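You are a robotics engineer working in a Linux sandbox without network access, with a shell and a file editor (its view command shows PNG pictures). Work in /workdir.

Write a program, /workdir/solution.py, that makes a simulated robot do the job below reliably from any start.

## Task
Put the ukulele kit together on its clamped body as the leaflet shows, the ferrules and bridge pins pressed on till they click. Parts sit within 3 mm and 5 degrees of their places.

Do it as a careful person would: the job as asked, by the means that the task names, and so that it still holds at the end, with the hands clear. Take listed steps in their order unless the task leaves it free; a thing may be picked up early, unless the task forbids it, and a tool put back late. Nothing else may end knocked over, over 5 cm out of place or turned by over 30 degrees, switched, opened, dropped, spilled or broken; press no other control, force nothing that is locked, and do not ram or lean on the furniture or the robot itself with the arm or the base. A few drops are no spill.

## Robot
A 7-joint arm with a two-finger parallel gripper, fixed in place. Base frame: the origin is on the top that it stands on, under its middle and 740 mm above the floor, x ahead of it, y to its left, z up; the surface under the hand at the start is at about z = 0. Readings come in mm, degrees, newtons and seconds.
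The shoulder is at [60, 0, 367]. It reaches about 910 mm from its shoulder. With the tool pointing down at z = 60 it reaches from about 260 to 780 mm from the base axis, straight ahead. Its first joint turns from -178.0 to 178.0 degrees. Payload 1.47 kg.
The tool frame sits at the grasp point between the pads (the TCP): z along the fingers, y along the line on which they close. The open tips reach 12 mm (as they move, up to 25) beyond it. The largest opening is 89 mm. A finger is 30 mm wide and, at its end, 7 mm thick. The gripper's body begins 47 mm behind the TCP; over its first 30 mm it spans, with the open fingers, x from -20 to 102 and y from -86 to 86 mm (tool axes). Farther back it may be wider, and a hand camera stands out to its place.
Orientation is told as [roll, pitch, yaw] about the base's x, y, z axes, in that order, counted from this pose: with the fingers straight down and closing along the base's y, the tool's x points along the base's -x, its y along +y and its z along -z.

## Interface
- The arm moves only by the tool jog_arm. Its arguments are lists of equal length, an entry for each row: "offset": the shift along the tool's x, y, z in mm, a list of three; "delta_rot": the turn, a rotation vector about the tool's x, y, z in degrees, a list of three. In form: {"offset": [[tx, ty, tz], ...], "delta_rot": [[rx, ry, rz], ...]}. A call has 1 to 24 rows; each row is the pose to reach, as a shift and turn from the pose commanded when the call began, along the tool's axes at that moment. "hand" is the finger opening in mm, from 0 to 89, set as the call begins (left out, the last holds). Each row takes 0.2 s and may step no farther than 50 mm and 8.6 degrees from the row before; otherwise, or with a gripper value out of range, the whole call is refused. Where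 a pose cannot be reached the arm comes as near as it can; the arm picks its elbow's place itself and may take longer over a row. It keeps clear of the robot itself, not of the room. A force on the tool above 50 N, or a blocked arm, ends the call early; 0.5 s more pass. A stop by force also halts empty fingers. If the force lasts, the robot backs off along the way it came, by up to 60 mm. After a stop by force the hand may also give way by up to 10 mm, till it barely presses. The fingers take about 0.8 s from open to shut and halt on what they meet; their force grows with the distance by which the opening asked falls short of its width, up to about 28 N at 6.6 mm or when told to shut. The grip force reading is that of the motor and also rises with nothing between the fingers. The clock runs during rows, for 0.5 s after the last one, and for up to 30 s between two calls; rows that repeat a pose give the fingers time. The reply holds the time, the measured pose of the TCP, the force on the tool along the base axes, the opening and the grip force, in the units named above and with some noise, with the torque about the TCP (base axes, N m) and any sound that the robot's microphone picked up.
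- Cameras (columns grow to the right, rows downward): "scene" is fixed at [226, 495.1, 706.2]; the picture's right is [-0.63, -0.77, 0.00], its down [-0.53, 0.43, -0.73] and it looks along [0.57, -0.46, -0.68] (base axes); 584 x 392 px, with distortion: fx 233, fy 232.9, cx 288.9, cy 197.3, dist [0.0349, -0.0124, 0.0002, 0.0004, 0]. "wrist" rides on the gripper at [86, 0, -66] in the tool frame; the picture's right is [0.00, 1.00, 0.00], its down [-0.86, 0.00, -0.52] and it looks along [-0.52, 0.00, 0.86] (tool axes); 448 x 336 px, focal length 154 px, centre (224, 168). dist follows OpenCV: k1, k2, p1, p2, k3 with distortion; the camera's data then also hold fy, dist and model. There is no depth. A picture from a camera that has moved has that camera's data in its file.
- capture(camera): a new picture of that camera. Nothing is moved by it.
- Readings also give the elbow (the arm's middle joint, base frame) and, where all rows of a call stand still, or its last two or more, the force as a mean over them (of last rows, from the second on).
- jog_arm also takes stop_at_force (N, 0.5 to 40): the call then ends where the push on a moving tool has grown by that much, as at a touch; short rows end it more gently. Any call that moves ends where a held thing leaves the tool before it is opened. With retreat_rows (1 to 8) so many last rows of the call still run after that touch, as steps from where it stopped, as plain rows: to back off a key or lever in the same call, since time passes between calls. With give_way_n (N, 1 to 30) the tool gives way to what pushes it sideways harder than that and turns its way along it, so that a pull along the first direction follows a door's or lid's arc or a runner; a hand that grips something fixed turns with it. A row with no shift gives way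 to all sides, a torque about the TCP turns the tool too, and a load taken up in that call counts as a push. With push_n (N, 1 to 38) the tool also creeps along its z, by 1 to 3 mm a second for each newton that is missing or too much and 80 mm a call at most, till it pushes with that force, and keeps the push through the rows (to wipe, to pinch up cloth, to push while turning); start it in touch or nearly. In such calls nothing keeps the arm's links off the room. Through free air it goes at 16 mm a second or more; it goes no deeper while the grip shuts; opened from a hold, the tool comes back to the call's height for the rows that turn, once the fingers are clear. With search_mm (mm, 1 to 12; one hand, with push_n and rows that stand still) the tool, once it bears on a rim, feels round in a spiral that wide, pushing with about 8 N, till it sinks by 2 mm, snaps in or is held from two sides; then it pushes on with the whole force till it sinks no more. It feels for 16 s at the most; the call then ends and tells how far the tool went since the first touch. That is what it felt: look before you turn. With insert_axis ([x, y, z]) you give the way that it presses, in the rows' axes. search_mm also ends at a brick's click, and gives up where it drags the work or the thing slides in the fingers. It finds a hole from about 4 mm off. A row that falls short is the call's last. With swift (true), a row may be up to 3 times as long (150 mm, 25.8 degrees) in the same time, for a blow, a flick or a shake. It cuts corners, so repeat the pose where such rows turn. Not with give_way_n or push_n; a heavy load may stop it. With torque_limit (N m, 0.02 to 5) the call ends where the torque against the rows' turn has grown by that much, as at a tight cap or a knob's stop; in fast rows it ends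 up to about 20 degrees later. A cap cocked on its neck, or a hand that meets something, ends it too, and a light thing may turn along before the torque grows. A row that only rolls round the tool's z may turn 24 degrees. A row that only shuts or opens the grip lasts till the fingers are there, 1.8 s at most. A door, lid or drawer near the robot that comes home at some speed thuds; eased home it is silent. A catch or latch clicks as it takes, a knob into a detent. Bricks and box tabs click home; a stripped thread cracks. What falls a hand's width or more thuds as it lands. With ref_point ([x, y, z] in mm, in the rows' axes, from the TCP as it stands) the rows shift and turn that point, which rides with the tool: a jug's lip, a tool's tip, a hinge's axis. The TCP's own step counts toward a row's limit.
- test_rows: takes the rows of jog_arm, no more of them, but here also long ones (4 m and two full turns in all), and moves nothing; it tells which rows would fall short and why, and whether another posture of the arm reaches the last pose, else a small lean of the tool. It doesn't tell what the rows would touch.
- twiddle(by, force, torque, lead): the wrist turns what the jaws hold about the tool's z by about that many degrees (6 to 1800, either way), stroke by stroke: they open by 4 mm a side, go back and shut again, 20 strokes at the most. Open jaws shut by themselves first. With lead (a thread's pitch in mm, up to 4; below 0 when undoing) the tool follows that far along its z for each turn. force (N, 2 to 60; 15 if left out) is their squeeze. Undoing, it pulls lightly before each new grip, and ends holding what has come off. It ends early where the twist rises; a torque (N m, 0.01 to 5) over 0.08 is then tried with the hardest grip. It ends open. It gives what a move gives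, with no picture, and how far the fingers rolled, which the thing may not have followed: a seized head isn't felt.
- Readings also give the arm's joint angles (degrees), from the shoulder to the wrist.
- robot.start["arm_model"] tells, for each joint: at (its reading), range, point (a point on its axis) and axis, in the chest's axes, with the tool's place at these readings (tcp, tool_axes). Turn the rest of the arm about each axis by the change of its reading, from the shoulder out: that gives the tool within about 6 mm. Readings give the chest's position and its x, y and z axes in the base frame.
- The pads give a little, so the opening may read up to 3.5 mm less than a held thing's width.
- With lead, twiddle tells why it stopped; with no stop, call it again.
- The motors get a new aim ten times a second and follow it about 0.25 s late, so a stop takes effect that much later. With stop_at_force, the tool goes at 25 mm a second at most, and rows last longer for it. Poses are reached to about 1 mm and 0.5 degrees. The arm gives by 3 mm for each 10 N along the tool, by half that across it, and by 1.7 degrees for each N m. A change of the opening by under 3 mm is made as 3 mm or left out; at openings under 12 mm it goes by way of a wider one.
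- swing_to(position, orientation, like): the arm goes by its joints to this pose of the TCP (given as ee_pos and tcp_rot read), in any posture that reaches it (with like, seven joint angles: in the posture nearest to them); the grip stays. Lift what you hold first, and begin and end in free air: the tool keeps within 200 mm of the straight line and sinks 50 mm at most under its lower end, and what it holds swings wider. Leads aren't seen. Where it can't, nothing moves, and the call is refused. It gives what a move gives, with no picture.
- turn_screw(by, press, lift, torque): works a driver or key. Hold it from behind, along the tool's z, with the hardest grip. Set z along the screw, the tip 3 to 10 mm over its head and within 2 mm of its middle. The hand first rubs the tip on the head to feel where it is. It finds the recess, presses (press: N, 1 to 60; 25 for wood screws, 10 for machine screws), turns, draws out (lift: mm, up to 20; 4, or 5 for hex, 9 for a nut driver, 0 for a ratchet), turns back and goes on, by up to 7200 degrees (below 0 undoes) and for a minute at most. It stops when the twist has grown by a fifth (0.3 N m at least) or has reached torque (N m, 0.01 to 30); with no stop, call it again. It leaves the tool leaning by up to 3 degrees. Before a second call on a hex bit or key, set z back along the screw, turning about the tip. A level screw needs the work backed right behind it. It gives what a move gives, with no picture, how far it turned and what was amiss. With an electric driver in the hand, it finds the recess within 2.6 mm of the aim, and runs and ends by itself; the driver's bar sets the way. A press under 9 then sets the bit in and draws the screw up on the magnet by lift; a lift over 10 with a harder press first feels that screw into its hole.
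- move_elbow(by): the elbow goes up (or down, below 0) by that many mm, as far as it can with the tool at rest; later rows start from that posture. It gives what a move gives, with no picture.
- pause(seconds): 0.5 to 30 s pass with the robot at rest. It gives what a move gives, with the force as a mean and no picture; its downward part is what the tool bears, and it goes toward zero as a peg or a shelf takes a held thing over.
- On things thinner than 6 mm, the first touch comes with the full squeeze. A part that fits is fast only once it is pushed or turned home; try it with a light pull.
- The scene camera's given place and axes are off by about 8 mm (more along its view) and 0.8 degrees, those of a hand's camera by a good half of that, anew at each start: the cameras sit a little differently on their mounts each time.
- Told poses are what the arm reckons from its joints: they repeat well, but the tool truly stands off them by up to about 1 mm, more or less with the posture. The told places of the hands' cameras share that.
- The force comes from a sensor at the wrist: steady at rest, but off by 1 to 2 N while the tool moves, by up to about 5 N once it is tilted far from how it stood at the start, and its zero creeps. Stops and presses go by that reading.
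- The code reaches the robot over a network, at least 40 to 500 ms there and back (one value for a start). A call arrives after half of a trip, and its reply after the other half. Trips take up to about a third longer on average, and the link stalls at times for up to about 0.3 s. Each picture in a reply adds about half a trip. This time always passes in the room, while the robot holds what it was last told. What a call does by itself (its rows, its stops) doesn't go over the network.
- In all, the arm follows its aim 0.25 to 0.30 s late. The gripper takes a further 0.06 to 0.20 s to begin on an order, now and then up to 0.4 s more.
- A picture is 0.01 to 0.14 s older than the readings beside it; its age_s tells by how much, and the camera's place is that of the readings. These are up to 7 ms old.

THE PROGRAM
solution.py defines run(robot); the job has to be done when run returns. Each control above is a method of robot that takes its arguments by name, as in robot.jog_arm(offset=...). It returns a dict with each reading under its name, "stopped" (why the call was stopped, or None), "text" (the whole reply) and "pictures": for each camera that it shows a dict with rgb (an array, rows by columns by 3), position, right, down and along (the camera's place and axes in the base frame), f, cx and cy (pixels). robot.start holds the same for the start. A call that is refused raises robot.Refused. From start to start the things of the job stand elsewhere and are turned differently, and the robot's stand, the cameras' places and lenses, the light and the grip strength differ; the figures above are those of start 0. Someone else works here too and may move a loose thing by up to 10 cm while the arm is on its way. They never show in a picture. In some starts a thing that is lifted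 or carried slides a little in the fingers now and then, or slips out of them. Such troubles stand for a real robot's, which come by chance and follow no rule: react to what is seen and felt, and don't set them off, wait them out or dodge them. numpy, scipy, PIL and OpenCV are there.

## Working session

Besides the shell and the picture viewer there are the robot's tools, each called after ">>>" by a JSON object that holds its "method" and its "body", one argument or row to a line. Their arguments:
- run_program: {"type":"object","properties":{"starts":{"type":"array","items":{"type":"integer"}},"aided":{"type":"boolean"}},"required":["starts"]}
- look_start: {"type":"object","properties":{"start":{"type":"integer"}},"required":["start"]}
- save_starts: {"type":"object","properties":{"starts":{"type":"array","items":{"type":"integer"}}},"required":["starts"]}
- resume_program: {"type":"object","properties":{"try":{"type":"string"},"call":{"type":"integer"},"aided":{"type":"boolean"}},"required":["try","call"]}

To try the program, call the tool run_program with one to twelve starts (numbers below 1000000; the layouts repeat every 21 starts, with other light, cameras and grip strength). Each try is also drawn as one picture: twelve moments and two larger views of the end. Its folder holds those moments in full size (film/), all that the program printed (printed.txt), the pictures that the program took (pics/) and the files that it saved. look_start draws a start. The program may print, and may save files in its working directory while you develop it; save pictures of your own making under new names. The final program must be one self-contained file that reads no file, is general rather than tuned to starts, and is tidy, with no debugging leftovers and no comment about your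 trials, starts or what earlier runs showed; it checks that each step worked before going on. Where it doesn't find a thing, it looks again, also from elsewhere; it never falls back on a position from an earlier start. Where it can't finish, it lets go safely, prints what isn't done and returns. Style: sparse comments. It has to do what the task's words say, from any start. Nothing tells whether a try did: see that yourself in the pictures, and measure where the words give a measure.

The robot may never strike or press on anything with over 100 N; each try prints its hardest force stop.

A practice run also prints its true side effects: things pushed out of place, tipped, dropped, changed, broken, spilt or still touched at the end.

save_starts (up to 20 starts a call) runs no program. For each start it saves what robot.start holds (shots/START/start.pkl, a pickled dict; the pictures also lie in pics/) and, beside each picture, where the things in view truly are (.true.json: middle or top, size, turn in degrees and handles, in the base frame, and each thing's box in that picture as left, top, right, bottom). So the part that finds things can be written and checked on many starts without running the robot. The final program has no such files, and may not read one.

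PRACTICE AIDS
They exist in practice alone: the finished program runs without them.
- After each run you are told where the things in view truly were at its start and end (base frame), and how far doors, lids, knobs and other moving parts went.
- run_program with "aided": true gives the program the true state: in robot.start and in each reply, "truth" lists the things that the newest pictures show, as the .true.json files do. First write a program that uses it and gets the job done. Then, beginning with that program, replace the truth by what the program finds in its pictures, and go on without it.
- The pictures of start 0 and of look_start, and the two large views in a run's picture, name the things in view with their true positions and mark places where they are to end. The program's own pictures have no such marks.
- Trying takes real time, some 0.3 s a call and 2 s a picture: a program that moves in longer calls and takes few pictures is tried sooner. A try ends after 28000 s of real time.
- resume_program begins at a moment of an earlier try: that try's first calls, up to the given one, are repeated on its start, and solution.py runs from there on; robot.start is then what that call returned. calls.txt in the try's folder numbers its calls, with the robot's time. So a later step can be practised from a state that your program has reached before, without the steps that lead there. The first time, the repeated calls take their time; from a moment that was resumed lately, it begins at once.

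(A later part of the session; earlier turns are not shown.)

>>> {"method": "run_program", "body": {
  "starts": [0,1,2,4,5,6,7,8]
}}

```text
start 0: the program ran to its end; ended at 411 s after 283 calls; force stops 0; side effects: kit ferrule1 is still touched; picture: runs/014_start0/film.png
truly, at the start (base frame, mm): ukulele neck middle [593.0, 31.0, 31.0], turned -135.0 degrees; fretboard middle [272.0, 150.0, 15.0], turned -111.0 degrees; bridge middle [432.0, 358.0, 5.0], turned -69.0 degrees; carved rosette middle [611.0, 213.0, 6.0], turned -114.0 degrees; bone nut middle [224.0, -408.0, 18.0], turned -59.0 degrees; bone saddle middle [244.0, -441.0, 19.0], turned -59.0 degrees; parts holder middle [194.0, -359.0, 8.0], turned -149.0 degrees; mug middle [233.0, -643.0, 48.0], turned -45.0 degrees
truly, at the end (base frame, mm): ukulele neck middle [453.0, 59.0, 51.0], turned -135.0 degrees; fretboard middle [272.0, 150.0, 15.0], turned -111.0 degrees; bridge middle [432.0, 358.0, 5.0], turned -69.0 degrees; carved rosette middle [611.0, 213.0, 6.0], turned -114.0 degrees; bone nut middle [224.0, -408.0, 18.0], turned -59.0 degrees; bone saddle middle [244.0, -441.0, 19.0], turned -59.0 degrees; brass ferrule middle [530.0, 158.0, 88.0], turned -53.0 degrees; neck rest middle [591.0, 29.0, 14.0], turned -135.0 degrees; fretboard rest middle [273.0, 151.0, 6.0], turned -111.0 degrees; leaflet middle [582.0, -236.0, 133.0], turned -130.0 degrees
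ferrule 1 - the ferrule 1 does not sit flush
ferrule 2 - the ferrule 2 would not go in
failed: ['ferrule 1', 'ferrule 2']

start 1: the program ran to its end; ended at 1259 s after 644 calls; force stops 1, the hardest at 54 N; side effects: none; picture: runs/014_start1/film.png
truly, at the start (base frame, mm): ukulele neck middle [661.0, 104.0, 31.0], turned -141.0 degrees; fretboard middle [244.0, 131.0, 15.0], turned -124.0 degrees; bridge middle [429.0, 299.0, 5.0], turned -47.0 degrees; carved rosette middle [578.0, 287.0, 6.0], turned -171.0 degrees; bone nut middle [171.0, -396.0, 18.0], turned -58.0 degrees; bone saddle middle [191.0, -428.0, 19.0], turned -58.0 degrees; neck rest middle [658.0, 102.0, 14.0], turned -141.0 degrees; leaflet middle [681.0, -168.0, 133.0], turned -133.0 degrees
truly, at the end (base frame, mm): ukulele neck middle [453.0, 58.0, 51.0], turned -135.0 degrees; fretboard middle [402.0, 7.0, 69.0], turned -135.0 degrees; bridge middle [227.0, -169.0, 71.0], turned -135.0 degrees; carved rosette middle [303.0, -94.0, 65.0], turned 135.0 degrees; bone nut middle [478.0, 83.0, 71.0], turned -135.0 degrees; bone saddle middle [233.0, -163.0, 76.0], turned -135.0 degrees; bridge pin middle [217.0, -169.0, 75.0], turned -150.0 degrees; bridge pin middle [207.0, -159.0, 75.0], turned -105.0 degrees; bridge pin middle [271.0, -224.0, 70.0], turned -134.0 degrees; bridge pin middle [227.0, -179.0, 76.0], turned -106.0 degrees; parts holder middle [140.0, -347.0, 8.0], turned -148.0 degrees; fretboard rest middle [245.0, 133.0, 6.0], turned -124.0 degrees; leaflet middle [681.0, -168.0, 133.0], turned -133.0 degrees
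bridge pin 1 - the bridge pin 1 does not sit flush
failed: ['bridge pin 1']

start 2: the program ran to its end; ended at 981 s after 635 calls; force stops 0; side effects: none; picture: runs/014_start2/film.png
truly, at the start (base frame, mm): ukulele neck middle [398.0, 499.0, 31.0], turned -89.0 degrees; fretboard middle [105.0, 344.0, 15.0], turned -72.0 degrees; bridge middle [112.0, 544.0, 5.0], turned 1.0 degrees; carved rosette middle [184.0, 528.0, 6.0], turned -69.0 degrees; bone nut middle [421.0, -79.0, 18.0], turned 14.0 degrees; bone saddle middle [458.0, -70.0, 19.0], turned 14.0 degrees; bridge pin middle [268.0, -96.0, 14.0], turned -76.0 degrees; brass ferrule middle [342.0, -78.0, 18.0], turned -76.0 degrees; brass ferrule middle [352.0, -116.0, 18.0], turned -76.0 degrees; bridge pin middle [303.0, -87.0, 14.0], turned -76.0 degrees; brass ferrule middle [377.0, -69.0, 18.0], turned -76.0 degrees; bridge pin middle [313.0, -126.0, 14.0], turned -76.0 degrees; brass ferrule middle [387.0, -108.0, 18.0], turned -76.0 degrees; leaflet middle [585.0, 309.0, 133.0], turned -94.0 degrees; neck rest middle [398.0, 496.0, 14.0], turned -89.0 degrees
truly, at the end (base frame, mm): ukulele neck middle [281.0, 362.0, 51.0], turned -90.0 degrees; fretboard middle [281.0, 290.0, 69.0], turned -90.0 degrees; bridge middle [280.0, 41.0, 71.0], turned -90.0 degrees; carved rosette middle [281.0, 148.0, 65.0], turned -128.0 degrees; bone nut middle [281.0, 398.0, 71.0], turned -90.0 degrees; bone saddle middle [281.0, 48.0, 76.0], turned -90.0 degrees; bridge pin middle [273.0, 34.0, 75.0], turned 15.0 degrees; bridge pin middle [259.0, 34.0, 75.0], turned 0.0 degrees; bridge pin middle [301.0, 34.0, 75.0], turned -15.0 degrees; bridge pin middle [287.0,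 34.0, 76.0], turned -45.0 degrees; parts holder middle [364.0, -93.0, 8.0], turned -76.0 degrees; fretboard rest middle [104.0, 346.0, 6.0], turned -72.0 degrees; leaflet middle [585.0, 309.0, 133.0], turned -94.0 degrees
failed: []

start 4: the program ran to its end; ended at 806 s after 547 calls; force stops 0; side effects: none; picture: runs/014_start4/film.png
truly, at the start (base frame, mm): ukulele neck middle [383.0, 503.0, 31.0], turned -84.0 degrees; fretboard middle [143.0, 348.0, 15.0], turned -82.0 degrees; bridge middle [97.0, 521.0, 5.0], turned 7.0 degrees; carved rosette middle [247.0, 640.0, 6.0], turned -76.0 degrees; bone nut middle [382.0, -131.0, 18.0], turned 18.0 degrees; bone saddle middle [419.0, -119.0, 19.0], turned 18.0 degrees; brass ferrule middle [304.0, -135.0, 18.0], turned -72.0 degrees; brass ferrule middle [316.0, -173.0, 18.0], turned -72.0 degrees; brass ferrule middle [338.0, -124.0, 18.0], turned -72.0 degrees; brass ferrule middle [350.0, -162.0, 18.0], turned -72.0 degrees; leaflet middle [587.0, 186.0, 133.0], turned -98.0 degrees; parts holder middle [327.0, -149.0, 8.0], turned -72.0 degrees; mug middle [620.0, -290.0, 48.0], turned 0.0 degrees
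truly, at the end (base frame, mm): ukulele neck middle [281.0, 360.0, 51.0], turned -90.0 degrees; fretboard middle [281.0, 289.0, 69.0], turned -90.0 degrees; bridge middle [280.0, 41.0, 71.0], turned -90.0 degrees; carved rosette middle [280.0, 148.0, 65.0], turned -120.0 degrees; bone nut middle [382.0, -131.0, 18.0], turned 18.0 degrees; bone saddle middle [281.0, 49.0, 76.0], turned -90.0 degrees; bridge pin middle [274.0, 34.0, 81.0], turned 30.0 degrees; brass ferrule middle [393.0, -15.0, 5.0], turned -169.0 degrees; bridge pin middle [259.0, 34.0, 76.0], turned 0.0 degrees; brass ferrule middle [425.0, 95.0, 6.0], turned -164.0 degrees; bridge pin middle [302.0, 33.0, 81.0], turned 15.0 degrees; bridge pin middle [287.0, 34.0, 76.0], turned -29.0 degrees; brass ferrule middle [362.0, -135.0, 18.0], turned -65.0 degrees; parts holder middle [327.0, -149.0, 8.0], turned -72.0 degrees; leaflet middle [587.0, 186.0, 133.0], turned -98.0 degrees; fretboard rest middle [143.0, 349.0, 6.0], turned -82.0 degrees
ferrule 1 - it slipped out of the fingers
ferrule 2 - it slipped out of the fingers
ferrule 4 - the ferrule 4 is not in the holder
nut - the fingers met something on the way to the nut
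bridge pin 1 - the bridge pin 1 does not sit flush
bridge pin 3 - the bridge pin 3 does not sit flush
failed: ['ferrule 1', 'ferrule 2', 'ferrule 4', 'nut', 'bridge pin 1', 'bridge pin 3']

start 5: the program ran to its end; ended at 552 s after 366 calls; force stops 0; side effects: none; picture: runs/014_start5/film.png
truly, at the start (base frame, mm): ukulele neck middle [646.0, -381.0, 31.0], turned 178.0 degrees; fretboard middle [472.0, -101.0, 15.0], turned 172.0 degrees; bridge middle [718.0, -85.0, 5.0], turned -53.0 degrees; carved rosette middle [670.0, -182.0, 6.0], turned -151.0 degrees; bone nut middle [69.0, -389.0, 18.0], turned -89.0 degrees; bone saddle middle [70.0, -427.0, 19.0], turned -89.0 degrees; brass ferrule middle [89.0, -313.0, 18.0], turned -179.0 degrees; brass ferrule middle [89.0, -349.0, 18.0], turned -179.0 degrees; brass ferrule middle [49.0, -349.0, 18.0], turned -179.0 degrees; fretboard rest middle [473.0, -101.0, 6.0], turned 172.0 degrees
truly, at the end (base frame, mm): ukulele neck middle [644.0, -403.0, 28.0], turned -168.0 degrees; fretboard middle [472.0, -101.0, 15.0], turned 172.0 degrees; bridge middle [241.0, -280.0, 71.0], turned 180.0 degrees; carved rosette middle [348.0, -280.0, 65.0], turned 180.0 degrees; bone nut middle [69.0, -389.0, 18.0], turned -89.0 degrees; bone saddle middle [249.0, -281.0, 76.0], turned 180.0 degrees; bridge pin middle [234.0, -273.0, 75.0], turned -120.0 degrees; brass ferrule middle [88.0, -313.0, 18.0], turned -179.0 degrees; bridge pin middle [235.0, -260.0, 81.0], turned -122.0 degrees; brass ferrule middle [48.0, -313.0, 18.0], turned -179.0 degrees; bridge pin middle [234.0, -301.0, 75.0], turned -150.0 degrees; brass ferrule middle [89.0, -349.0, 18.0], turned -179.0 degrees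; bridge pin middle [234.0, -287.0, 76.0], turned -150.0 degrees; brass ferrule middle [49.0, -349.0, 18.0], turned -179.0 degrees; parts holder middle [69.0, -331.0, 8.0], turned -179.0 degrees; fretboard rest middle [473.0, -101.0, 6.0], turned 172.0 degrees
neck - it slipped out of the fingers
bridge pin 4 - the bridge pin 4 does not sit flush
failed: ['neck', 'ferrule 1', 'ferrule 2', 'ferrule 3', 'ferrule 4', 'fretboard', 'nut', 'bridge pin 4']

start 6: the program ran to its end; ended at 867 s after 583 calls; force stops 0; side effects: none; picture: runs/014_start6/film.png
truly, at the start (base frame, mm): ukulele neck middle [371.0, 512.0, 31.0], turned -88.0 degrees; fretboard middle [183.0, 358.0, 15.0], turned -86.0 degrees; bridge middle [96.0, 535.0, 5.0], turned 16.0 degrees; carved rosette middle [196.0, 582.0, 6.0], turned -104.0 degrees; bone nut middle [450.0, -109.0, 18.0], turned 3.0 degrees; bone saddle middle [488.0, -108.0, 19.0], turned 3.0 degrees; bridge pin middle [298.0, -96.0, 14.0], turned -87.0 degrees; brass ferrule middle [373.0, -93.0, 18.0], turned -87.0 degrees; bridge pin middle [299.0, -136.0, 14.0], turned -87.0 degrees; brass ferrule middle [375.0, -133.0, 18.0], turned -87.0 degrees; bridge pin middle [334.0, -94.0, 14.0], turned -87.0 degrees; brass ferrule middle [409.0, -91.0, 18.0], turned -87.0 degrees; bridge pin middle [335.0, -134.0, 14.0], turned -87.0 degrees; brass ferrule middle [411.0, -131.0, 18.0], turned -87.0 degrees; leaflet middle [571.0, 322.0, 133.0], turned -92.0 degrees; parts holder middle [392.0, -112.0, 8.0], turned -87.0 degrees
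truly, at the end (base frame, mm): ukulele neck middle [280.0, 362.0, 51.0], turned -90.0 degrees; fretboard middle [280.0, 290.0, 69.0], turned -90.0 degrees; bridge middle [280.0, 41.0, 71.0], turned -90.0 degrees; carved rosette middle [280.0, 148.0, 65.0], turned -150.0 degrees; bone nut middle [281.0, 398.0, 71.0], turned -90.0 degrees; bone saddle middle [491.0, -109.0, 19.0], turned 2.0 degrees; brass ferrule middle [434.0, 107.0, 6.0], turned -52.0 degrees; parts holder middle [392.0, -112.0, 8.0], turned -88.0 degrees; mug middle [620.0, -290.0, 48.0], turned 0.0 degrees
ferrule 1 - it slipped out of the fingers
saddle - the fingers did not get hold of the saddle
failed: ['ferrule 1', 'saddle']

start 7: the program ran to its end; ended at 197 s after 107 calls; force stops 0; side effects: kit ferrule0 is still touched; picture: runs/014_start7/film.png
truly, at the start (base frame, mm): ukulele neck middle [411.0, 487.0, 31.0], turned -88.0 degrees; fretboard middle [96.0, 330.0, 15.0], turned -87.0 degrees; bridge middle [183.0, 613.0, 5.0], turned 3.0 degrees; carved rosette middle [265.0, 643.0, 6.0], turned -73.0 degrees; bone nut middle [374.0, -156.0, 18.0], turned -18.0 degrees; bone saddle middle [411.0, -167.0, 19.0], turned -18.0 degrees; brass ferrule middle [308.0, -113.0, 18.0], turned -108.0 degrees; brass ferrule middle [296.0, -151.0, 18.0], turned -108.0 degrees; brass ferrule middle [342.0, -124.0, 18.0], turned -108.0 degrees; brass ferrule middle [330.0, -162.0, 18.0], turned -108.0 degrees; leaflet middle [592.0, 198.0, 133.0], turned -92.0 degrees; neck rest middle [411.0, 484.0, 14.0], turned -88.0 degrees
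truly, at the end (base frame, mm): ukulele neck middle [280.0, 361.0, 51.0], turned -90.0 degrees; fretboard middle [96.0, 330.0, 15.0], turned -87.0 degrees; bridge middle [183.0, 613.0, 5.0], turned 3.0 degrees; carved rosette middle [265.0, 643.0, 6.0], turned -73.0 degrees; bone nut middle [374.0, -156.0, 18.0], turned -18.0 degrees; bone saddle middle [411.0, -167.0, 19.0], turned -18.0 degrees; brass ferrule middle [300.0, 450.0, 98.0], turned -26.0 degrees; brass ferrule middle [296.0, -151.0, 18.0], turned -108.0 degrees; brass ferrule middle [342.0, -124.0, 18.0], turned -108.0 degrees; brass ferrule middle [330.0, -162.0, 18.0], turned -108.0 degrees; neck rest middle [411.0, 484.0, 14.0], turned -88.0 degrees; fretboard rest middle [96.0, 331.0, 6.0], turned -87.0 degrees; leaflet middle [592.0, 198.0, 133.0], turned -92.0 degrees
ferrule 1 - the arm could not get there
failed: ['ferrule 1']

start 8: the program ran to its end; ended at 1044 s after 650 calls; force stops 0; side effects: none; picture: runs/014_start8/film.png
truly, at the start (base frame, mm): ukulele neck middle [395.0, 526.0, 31.0], turned -92.0 degrees; fretboard middle [127.0, 379.0, 15.0], turned -94.0 degrees; bridge middle [143.0, 561.0, 5.0], turned -30.0 degrees; carved rosette middle [230.0, 633.0, 6.0], turned -124.0 degrees; bone nut middle [454.0, -109.0, 18.0], turned -4.0 degrees; bone saddle middle [492.0, -111.0, 19.0], turned -4.0 degrees; brass ferrule middle [380.0, -83.0, 18.0], turned -94.0 degrees; brass ferrule middle [377.0, -123.0, 18.0], turned -94.0 degrees; brass ferrule middle [415.0, -86.0, 18.0], turned -94.0 degrees; brass ferrule middle [413.0, -126.0, 18.0], turned -94.0 degrees; neck rest middle [395.0, 523.0, 14.0], turned -92.0 degrees
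truly, at the end (base frame, mm): ukulele neck middle [280.0, 362.0, 51.0], turned -90.0 degrees; fretboard middle [280.0, 290.0, 69.0], turned -90.0 degrees; bridge middle [280.0, 40.0, 71.0], turned -90.0 degrees; carved rosette middle [280.0, 149.0, 65.0], turned -150.0 degrees; bone nut middle [280.0, 398.0, 71.0], turned -90.0 degrees; bone saddle middle [493.0, -110.0, 19.0], turned -4.0 degrees; brass ferrule middle [297.0, 486.0, 64.0], turned -15.0 degrees; brass ferrule middle [263.0, 486.0, 64.0], turned -9.0 degrees; brass ferrule middle [297.0, 444.0, 64.0], turned -15.0 degrees; brass ferrule middle [263.0, 444.0, 64.0], turned -9.0 degrees; parts holder middle [396.0, -104.0, 8.0], turned -94.0 degrees; mug middle [620.0, -290.0, 48.0], turned 0.0 degrees
bridge pin 2 - the bridge pin 2 does not sit flush
saddle - the fingers did not get hold of the saddle
failed: ['bridge pin 2', 'saddle']
```

```bash
cd /workdir && ls && wc -l src/*.py && cat src/p1_base.py src/p2_kit.py src/p2b_steps.py
```

```text
__pycache__
ba.py
body18.pkl
build.sh
dev_survey.py
dev_tail.py
exp1.py
f1.py
f2.py
f3.py
jig0.pkl
kin.py
lg.sh
lib0.py
lib1.py
meas.py
mont.py
neck18.pkl
off.py
ol.py
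pics
res.pkl
runs
sc.py
shots
solution.py
src
start0
t1.py
t2.py
v
vis.py
  139 src/p1_base.py
  179 src/p2_kit.py
   52 src/p2b_steps.py
  233 src/p3_vision.py
  226 src/p4_arm.py
  167 src/p5_job.py
  275 src/p6_job.py
 1271 total
"""Assembles the soprano ukulele kit in the leaflet's order.

Lengths are in mm and angles in degrees. A pose is a 4 x 4 matrix. Every part has its origin on its
top face. The body's origin is the middle of the sound hole, with x towards the tail.
"""
import itertools
from collections import namedtuple

import cv2
import numpy as np
from scipy.interpolate import CubicSpline
from scipy.ndimage import gaussian_filter1d
from scipy.spatial.transform import Rotation

X, Y, Z = np.eye(3)


class Trouble(Exception):
    """A step cannot go on as planned."""


class Dropped(Trouble):
    """The held part has left the fingers."""


# ---------------------------------------------------------------- poses

def at(x=0.0, y=0.0, z=0.0, yaw=0.0):
    pose = turn(Z * yaw)
    pose[:3, 3] = x, y, z
    return pose


def turn(rotvec):
    pose = np.eye(4)
    pose[:3, :3] = cv2.Rodrigues(np.radians(np.asarray(rotvec, float)))[0]
    return pose


def twist(six):
    return at(*six[:3]) @ turn(six[3:6])


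def inv(pose):
    out = np.eye(4)
    out[:3, :3] = pose[:3, :3].T
    out[:3, 3] = -pose[:3, 3] @ pose[:3, :3]
    return out


def apply(pose, points):
    return np.asarray(points, float) @ pose[:3, :3].T + pose[:3, 3]


def rotvec_of(pose):
    return Rotation.from_matrix(pose[:3, :3]).as_rotvec(degrees=True)


def yaw_of(pose):
    return np.degrees(np.arctan2(pose[1, 0] - pose[0, 1], pose[0, 0] + pose[1, 1]))


def tilt_of(pose):
    return np.degrees(np.arccos(np.clip(pose[2, 2], -1, 1)))


def levelled(pose):
    return at(*pose[:3, 3], yaw_of(pose))


def gap(a, b):
    """Distance and angle between two poses."""
    step = inv(a) @ b
    return np.linalg.norm(step[:3, 3]), np.linalg.norm(rotvec_of(step))


def wrap(angle):
    return (angle + 180) % 360 - 180


def unit(v):
    return v / np.maximum(np.linalg.norm(v, axis=-1, keepdims=True), 1e-9)


def ramp(value, low, high):
    return np.clip((value - low) / (high - low), 0, 1)


Box = namedtuple("Box", "pose half")


def box(x, y, z, pose=np.eye(4)):
    spans = np.array([x, y, z], float)
    return Box(pose @ at(*spans.mean(1)), np.abs(spans[:, 1] - spans[:, 0]) / 2)


def moved(pose, boxes):
    return [Box(pose @ b.pose, b.half) for b in boxes]


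def box_distance(boxes, points):
    """Signed distance from each point to the nearest box."""
    nearest = np.full(len(points), np.inf)
    for b in boxes:
        out = np.abs((points - b.pose[:3, 3]) @ b.pose[:3, :3]) - b.half
        nearest = np.minimum(nearest, np.linalg.norm(np.maximum(out, 0), axis=1) + np.minimum(out.max(1), 0))
    return nearest


def hidden_by(boxes, eye, points):
    hidden = np.zeros(len(points), bool)
    for b in boxes:
        start = apply(inv(b.pose), eye)
        way = apply(inv(b.pose), points) - start + 1e-9
        near, far = (-b.half - start) / way, (b.half - start) / way
        enter, leave = np.minimum(near, far).max(1), np.maximum(near, far).min(1)
        hidden |= (enter < leave) & (enter < 1) & (leave > 0)
    return hidden


# ---------------------------------------------------------------- the gripper

DOWN = turn(Y * 180)


def tip_depth(opening):
    """How far the fingertips reach beyond the TCP."""
    return np.interp(opening, [0, 8, 20, 30, 40, 60, 75, 89], [24.7, 25.2, 25.5, 25.2, 24.3, 21.0, 17.2, 12.3])


def hand_boxes(opening, grow=0.0):
    tip, half = tip_depth(opening), opening / 2
    boxes = [box((-40, 40), (-56, 56), (-150, -47))]
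    for side in (1, -1):
        boxes += [box((-15, 15), (side * half, side * (half + 7)), (tip - 22, tip)),
                  box((-15, 15), (side * half, side * (half + 12)), (tip - 40, tip - 22)),
                  box((-18, 18), (side * half, side * (half + 37)), (tip - 75, tip - 40))]
    return [Box(b.pose, b.half + grow) for b in boxes]


# ---------------------------------------------------------------- edge models of the kit

EITHER, DARKER, LIGHTER = 0, 1, -1
# An edge sample lies between a face and a wall. It shows where just one of them is turned to the
# camera; a rim shows whenever its face does. A radius makes it the flank of a cylinder.
EDGE = np.dtype([("point", float, 3), ("along", float, 3), ("face", float, 3), ("wall", float, 3),
                 ("beyond", int), ("rim", bool), ("radius", float)])


def edges(point, along, wall, face=Z, beyond=EITHER, rim=False, radius=0.0):
    out = np.zeros(len(point), EDGE)
    for name, value in zip(EDGE.names, (point, along, face, wall, beyond, rim, radius)):
        out[name] = value
    return out


def join(*groups):
    return np.concatenate(groups)


def mirrored(*groups):
    half = join(*groups)
    other = half.copy()
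    for name in ("point", "along", "face", "wall"):
        other[name][:, 1] *= -1
    return join(half, other)


def placed(pose, group):
    out = group.copy()
    out["point"] = apply(pose, group["point"])
    for name in ("along", "face", "wall"):
        out[name] = group[name] @ pose[:3, :3].T
    return out


def line(a, b, step):
    a, b = np.array(a, float), np.array(b, float)
    length = np.linalg.norm(b - a)
    end = min(0.3, 1.5 / length)
    return a + np.outer(np.linspace(end, 1 - end, max(2, int(length / step))), b - a)


def path(corners, z=0.0, step=3.0, **kind):
    """Level edges with the part on their left."""
    out = []
    for a, b in zip(corners, corners[1:]):
        along = unit(np.array([b[0] - a[0], b[1] - a[1], 0.0]))
        out.append(edges(line((*a, z), (*b, z), step), along, np.cross(along, Z), **kind))
    return join(*out)


def oblong(x0, x1, half):
    return [(x0, -half), (x1, -half), (x1, half), (x0, half), (x0, -half)]


def disc(radius, count=24):
    angle = np.linspace(0, 2 * np.pi, count + 1)
    return radius * np.c_[np.cos(angle), np.sin(angle)]


def ring(x, y, z, radius, count, inward=False, **kind):
    out = np.c_[disc(1, count)[:-1], np.zeros(count)]
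    return edges(out * radius + (x, y, z), np.cross(Z, out), -out if inward else out, **kind)


def hole(x, y, z, radius, count=12):
    return ring(x, y, z, radius, count, inward=True, beyond=DARKER, rim=True)


def flanks(x, y, heights, radius, **kind):
    points = [(x, y, z) for z in heights]
    return join(*(edges(points, Z, X, radius=side * radius, **kind) for side in (1, -1)))


def peg(x, y, heights, radius, count=12, **kind):
    low, high = heights
    return join(ring(x, y, high, radius, count, **kind), ring(x, y, low, radius, count, face=-Z, **kind),
                flanks(x, y, np.linspace(low, high, 6)[1:-1], radius, **kind))


def block(half_x, half_y, height, step, **kind):
    corners = oblong(-half_x, half_x, half_y)
    uprights = [edges(line((x, y, 0), (x, y, -height), step), Z, np.sign(y) * Y, face=np.sign(x) * X, **kind)
                for x, y in corners[:4]]
    return join(path(corners, 0, step, **kind), path(corners, -height, step, face=-Z, **kind), *uprights)


def body_outline():
    """Half of the soundboard's outline, from the tail to the mortise."""
    angles = [0, 8, 16, 25, 33, 41, 50, 60, 72, 85, 100, 115, 128, 138, 146, 153, 160, 167, 174, 180]
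    radii = [117.4, 118.2, 119.9, 121.8, 121.5, 118.1, 110.0, 97.7, 79.8, 64.0, 55.6, 56.9, 68.3, 91.9,
             109.1, 117.2, 120.0, 120.1, 119.4, 118.9]
    angle = np.arange(0.5, 174, 1.5)
    radius = CubicSpline(angles, radii, bc_type="clamped")(angle)
    return np.c_[47 + radius * np.cos(np.radians(angle)), radius * np.sin(np.radians(angle))]


def both_sides(half):
    return np.r_[half, np.array(half)[::-1] * (1, -1)]


def body_edges():
    points = np.pad(body_outline(), ((0, 0), (0, 1)))
    along = unit(np.gradient(points, axis=0))
    return mirrored(edges(points, along, np.cross(along, Z), beyond=DARKER, rim=True))


# outline: footprint for the coarse search; tone: its colour; lies_at: height of the origin at rest.
Part = namedtuple("Part", "name edges outline tone lies_at boxes")

MORTISE = mirrored(path([(-72.5, 7.42), (-55.02, 11.46), (-55.02, 0)], step=2, beyond=DARKER, rim=True))
SOUND_HOLE = hole(0, 0, 0, 22.9, 40)
BODY_DOWELS = join(*(flanks(107.1, y, np.arange(1, 6, 0.7), 2.5) for y in (34, -34)))
BODY = Part("body", join(body_edges(), MORTISE, SOUND_HOLE), both_sides(body_outline()), "spruce", 65.7,
            [box((-72, 50), (-65, 65), (-66, 0)), box((50, 165), (-87, 87), (-66, 0)),
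             box((0, 45), (-95, 95), (-66, -15)), box((-385, -72), (-42, 42), (-66, -57)),
             box((-372, -350), (-32, 32), (-66, -18))])

POSTS = [(x, y) for x in (-263.6, -221.5) for y in (17.1, -17.1)]
HEAD_TOP, POST_TOP = -7.0, 8.2
HEAD_HALF = [(-185, 19), (-197.3, 28), (-287.5, 31), (-296.5, 23), (-296.5, 0)]
HEAD = join(mirrored(path(HEAD_HALF, HEAD_TOP, 2.5)),
            *(ring(x, y, POST_TOP, 2.25, 10, beyond=DARKER, rim=True) for x, y in POSTS))
SHAFT = join(mirrored(path([(0, 21.5), (-178, 17.4)])),
             *(peg(x, 0, (0, 3), 2.45, 16, beyond=DARKER) for x in (-26.3, -126.3)))
HEEL = mirrored(path([(17, 0), (17, 11), (0, 7), (0, 21.5)], step=2))
NECK = Part("neck", join(HEAD, SHAFT, HEEL), both_sides([(17, 11), (0, 7), (0, 21.5), (-178, 17.4)] + HEAD_HALF),
            "mahogany", 46.1,
            [box((0, 17), (-11, 11), (-40, 0)), box((-30, 0), (-21, 21), (-40, 0)), box((-185, -30), (-19, 19), (-20, 0)),
             box((-297, -185), (-30, 30), (-20, -7)), box((-275, -210), (-49, 49), (-30, -20)),
             *(box((x - 3, x + 3), (y - 3, y + 3), (HEAD_TOP, POST_TOP)) for x, y in POSTS)])

BOARD_CORNERS = [(-104.5, -17.5), (104.5, -22.4), (104.5, 22.4), (-104.5, 17.5), (-104.5, -17.5)]
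BOARD_HOLES = join(hole(-58.6, 0, 0, 2.65, 16), hole(41.4, 0, 0, 2.65, 16))
FRETS = join(*(path([(x + 0.7 * side, -15 * side), (x + 0.7 * side, 15 * side)], 0.9, 6, beyond=DARKER, rim=True)
               for x in 240.5 - 345 * 2 ** (-np.arange(1, 16) / 12) for side in (1, -1)))
FRETBOARD = Part("fretboard", join(path(BOARD_CORNERS), BOARD_HOLES, FRETS), BOARD_CORNERS, "rosewood", 16.6,
                 [box((-104, 104), (-21, 21), (-4.5, 0))])

PIN_HOLES = [(7.0, y) for y in (21, 7, -7, -21)]
SLOT = path(oblong(-9.35, -5.6, 27.5)[::-1], step=2.5, beyond=DARKER, rim=True)
DOWEL_HOLES = join(hole(0, 34, 0, 2.77), hole(0, -34, 0, 2.77))
BRIDGE_RIM = path(oblong(-15, 15, 42))
BRIDGE = Part("bridge", join(BRIDGE_RIM, DOWEL_HOLES, SLOT, *(hole(x, y, 0, 2.2, 10) for x, y in PIN_HOLES)),
              oblong(-15, 15, 42), "rosewood", 9.0, [box((-15, 15), (-42, 42), (-9, 0))])

ROSETTE = Part("rosette", join(ring(0, 0, 0, 26.85, 60), ring(0, 0, -5, 26.85, 60, face=-Z)), disc(27), "maple",
               11.6, [box((-25, 25), (-10, 10), (-11.6, 0), at(yaw=yaw)) for yaw in range(0, 180, 45)])

NUT = Part("nut", block(2.95, 17.45, 10.2, 1.5), oblong(-3, 3, 17.5), "bone", 10.2,
           [box((-3, 3), (-17.5, 17.5), (-10.2, 0))])
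SADDLE = Part("saddle", block(1.5, 26.9, 12, 1.5), oblong(-1.5, 1.5, 27), "bone", 12.0,
              [box((-1.5, 1.5), (-27, 27), (-12, 0))])
FERRULE = Part("ferrule", join(hole(0, 0, 0, 3.28, 20), ring(0, 0, 0, 5.1, 16), ring(0, 0, -9, 6.6, 20, face=-Z),
                               flanks(0, 0, (-4, -5.5, -7), 6.5)),
               disc(7), "brass", 9.0, [box((-6, 6), (-6, 6), (-9, 0))])
PIN = Part("bridge pin", join(hole(0, 0, 0, 1.55, 12), ring(0, 0, 0, 3.1, 12), flanks(0, 0, (-2, -4, -6, -8), 3.9),
                              flanks(0, 0, (-14, -15, -16), 2), ring(0, 0, -18.5, 1.2, 10, face=-Z)),
           disc(4), "bone", 18.5, [box((-4, 4), (-4, 4), (-9.5, 0)), box((-1.5, 1.5), (-1.5, 1.5), (-18.5, -9.5))])

INSET = path(oblong(46, 108, 36), 3.3, beyond=LIGHTER)
HOLDER = Part("parts holder", join(path(oblong(-114, 114, 42)), INSET), oblong(-114, 114, 42), "beech", 13.0,
              [box((-114, 114), (-42, 42), (-13, 0)), box((46, 108), (-36, 36), (0, 3.3))])
IN_HOLDER = {"ferrule": [at(x, y, 9.1) for x in (-18, 18) for y in (20, -20)],
             "bridge pin": [at(x, y, 10.3) for x in (-58, -94) for y in (20, -20)],
             "nut": [at(58, 0, 10.2)], "saddle": [at(96, 0, 12)]}
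# The neck and the fretboard lie on rests, which stay behind.
RESTS = {"neck": [box((-305, 22), (-25, 25), (-46, -40)), box((-305, -255), (-25, 25), (-40, -18))],
         "fretboard": [box((-75, 75), (-16, 16), (-16.6, -4.6))]}


def middle_of(part):
    return np.r_[(np.min(part.outline, 0) + np.max(part.outline, 0)) / 2, 0]


def length_of(part):
    return np.ptp(part.outline, axis=0).max()


# ---------------------------------------------------------------- the leaflet's steps

# The pads meet the part at x, y and reach depth below its top. The camera is on the side of yaw,
# and the pads' middle lies aside of the part in that direction.
Grip = namedtuple("Grip", "x y depth yaw width aside cost", defaults=(0, 0))
# The part is the same again after a turn of symmetry. Its seat is told in the frame of its base,
# where the socket's edges show it. It meets the base at entry above the seat and goes in under push.
# peek is the tool's shift that bares the socket. With presses the fingertips push it home.
Step = namedtuple("Step", "name part symmetry grips base seat socket entry peek presses push clicks",
                  defaults=(8, False))


def both_ways(x, y, depth, yaw, width, cost=0):
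    return [Grip(x, y, depth, yaw + half, width, 0, cost) for half in (0, 180)]


def leaflet():
    all_round = range(0, 360, 30)
    steps = [Step("neck", NECK, 360, [Grip(-105, 0, 12, 0, 38.7), Grip(-105, 0, 12, 180, 38.7, 0, 6)],
                  "body", at(-72.6), BODY.edges, 40, (40, 55), both_ways(-4, 0, 0, 0, 0))]
    for k, (x, y) in enumerate(POSTS):
        steps.append(Step(f"ferrule {k + 1}", FERRULE, 15, [Grip(0, 0, 6.8, yaw, 13.6) for yaw in all_round],
                          "neck", at(x, y, HEAD_TOP + 9), HEAD, POST_TOP - HEAD_TOP, (-60, 0),
                          [Grip(0, 0, 0, yaw, 9) for yaw in all_round], 6, True))
    steps += [
        Step("fretboard", FRETBOARD, 360, both_ways(-8.6, 0, 3.7, 0, 40), "neck", at(-67.7, 0, 4.5), NECK.edges,
             4.5, (0, 50), both_ways(-8.6, 0, -1.2, 0, 0)),
        Step("nut", NUT, 180, both_ways(0, 0, 4.5, 90, 5.9), "fretboard", at(-107.7, 0, 5.7), FRETBOARD.edges,
             4.5, (-60, 0), both_ways(0, 0, 0, 90, 0)),
        Step("rosette", ROSETTE, 30, both_ways(0, 0, 4, 0, 53.8), "body", at(0, 0, 5), BODY.edges, 6.6, (-70, 0),
             both_ways(0, 0, 0, 0, 0)),
        Step("bridge", BRIDGE, 360, both_ways(0, 0, 7.5, 90, 29.5) + both_ways(0, 0, 7.5, 0, 84, 3), "body",
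             at(107.1, 0, 9), join(BODY.edges, BODY_DOWELS), 8, (0, 40), both_ways(0, 0, 0, 90, 0))]
    for k, (x, y) in enumerate(PIN_HOLES):
        grips = [Grip(0, 0, 7, 90, 8.5, -9), Grip(0, 0, 7, 270, 8.5, 9)]
        steps.append(Step(f"bridge pin {k + 1}", PIN, 15, grips, "bridge", at(x, y, 9.5), BRIDGE.edges, 9, (-60, 0),
                          [grip._replace(depth=0, width=0) for grip in grips], 11, True))
    steps.append(Step("saddle", SADDLE, 180, [Grip(0, 0, 5.3, 0, 53.8, -5), Grip(0, 0, 5.3, 180, 53.8, 5)], "bridge",
                      at(-7.47, 0, 6.5), BRIDGE.edges, 5.5, (-60, 0), both_ways(-2, 0, 0, 90, 0)))
    return steps


def tool_for(grip, lean=0.0):
    """The tool's pose in the part's frame. Leaning, the pads take it near their lower corner."""
    tool = at(yaw=grip.yaw + 180) @ turn(Y * lean) @ DOWN
    tip = tip_depth(grip.width)
    along = -grip.aside if grip.aside else -np.clip(0.6 * lean, -9, 9)
    tool[:3, 3] = np.array([grip.x, grip.y, 0]) - apply(tool, (along, 0, tip))
    tool[2, 3] -= grip.depth + apply(tool, [(15, 0, tip), (-15, 0, tip)])[:, 2].min()
    return tool
```

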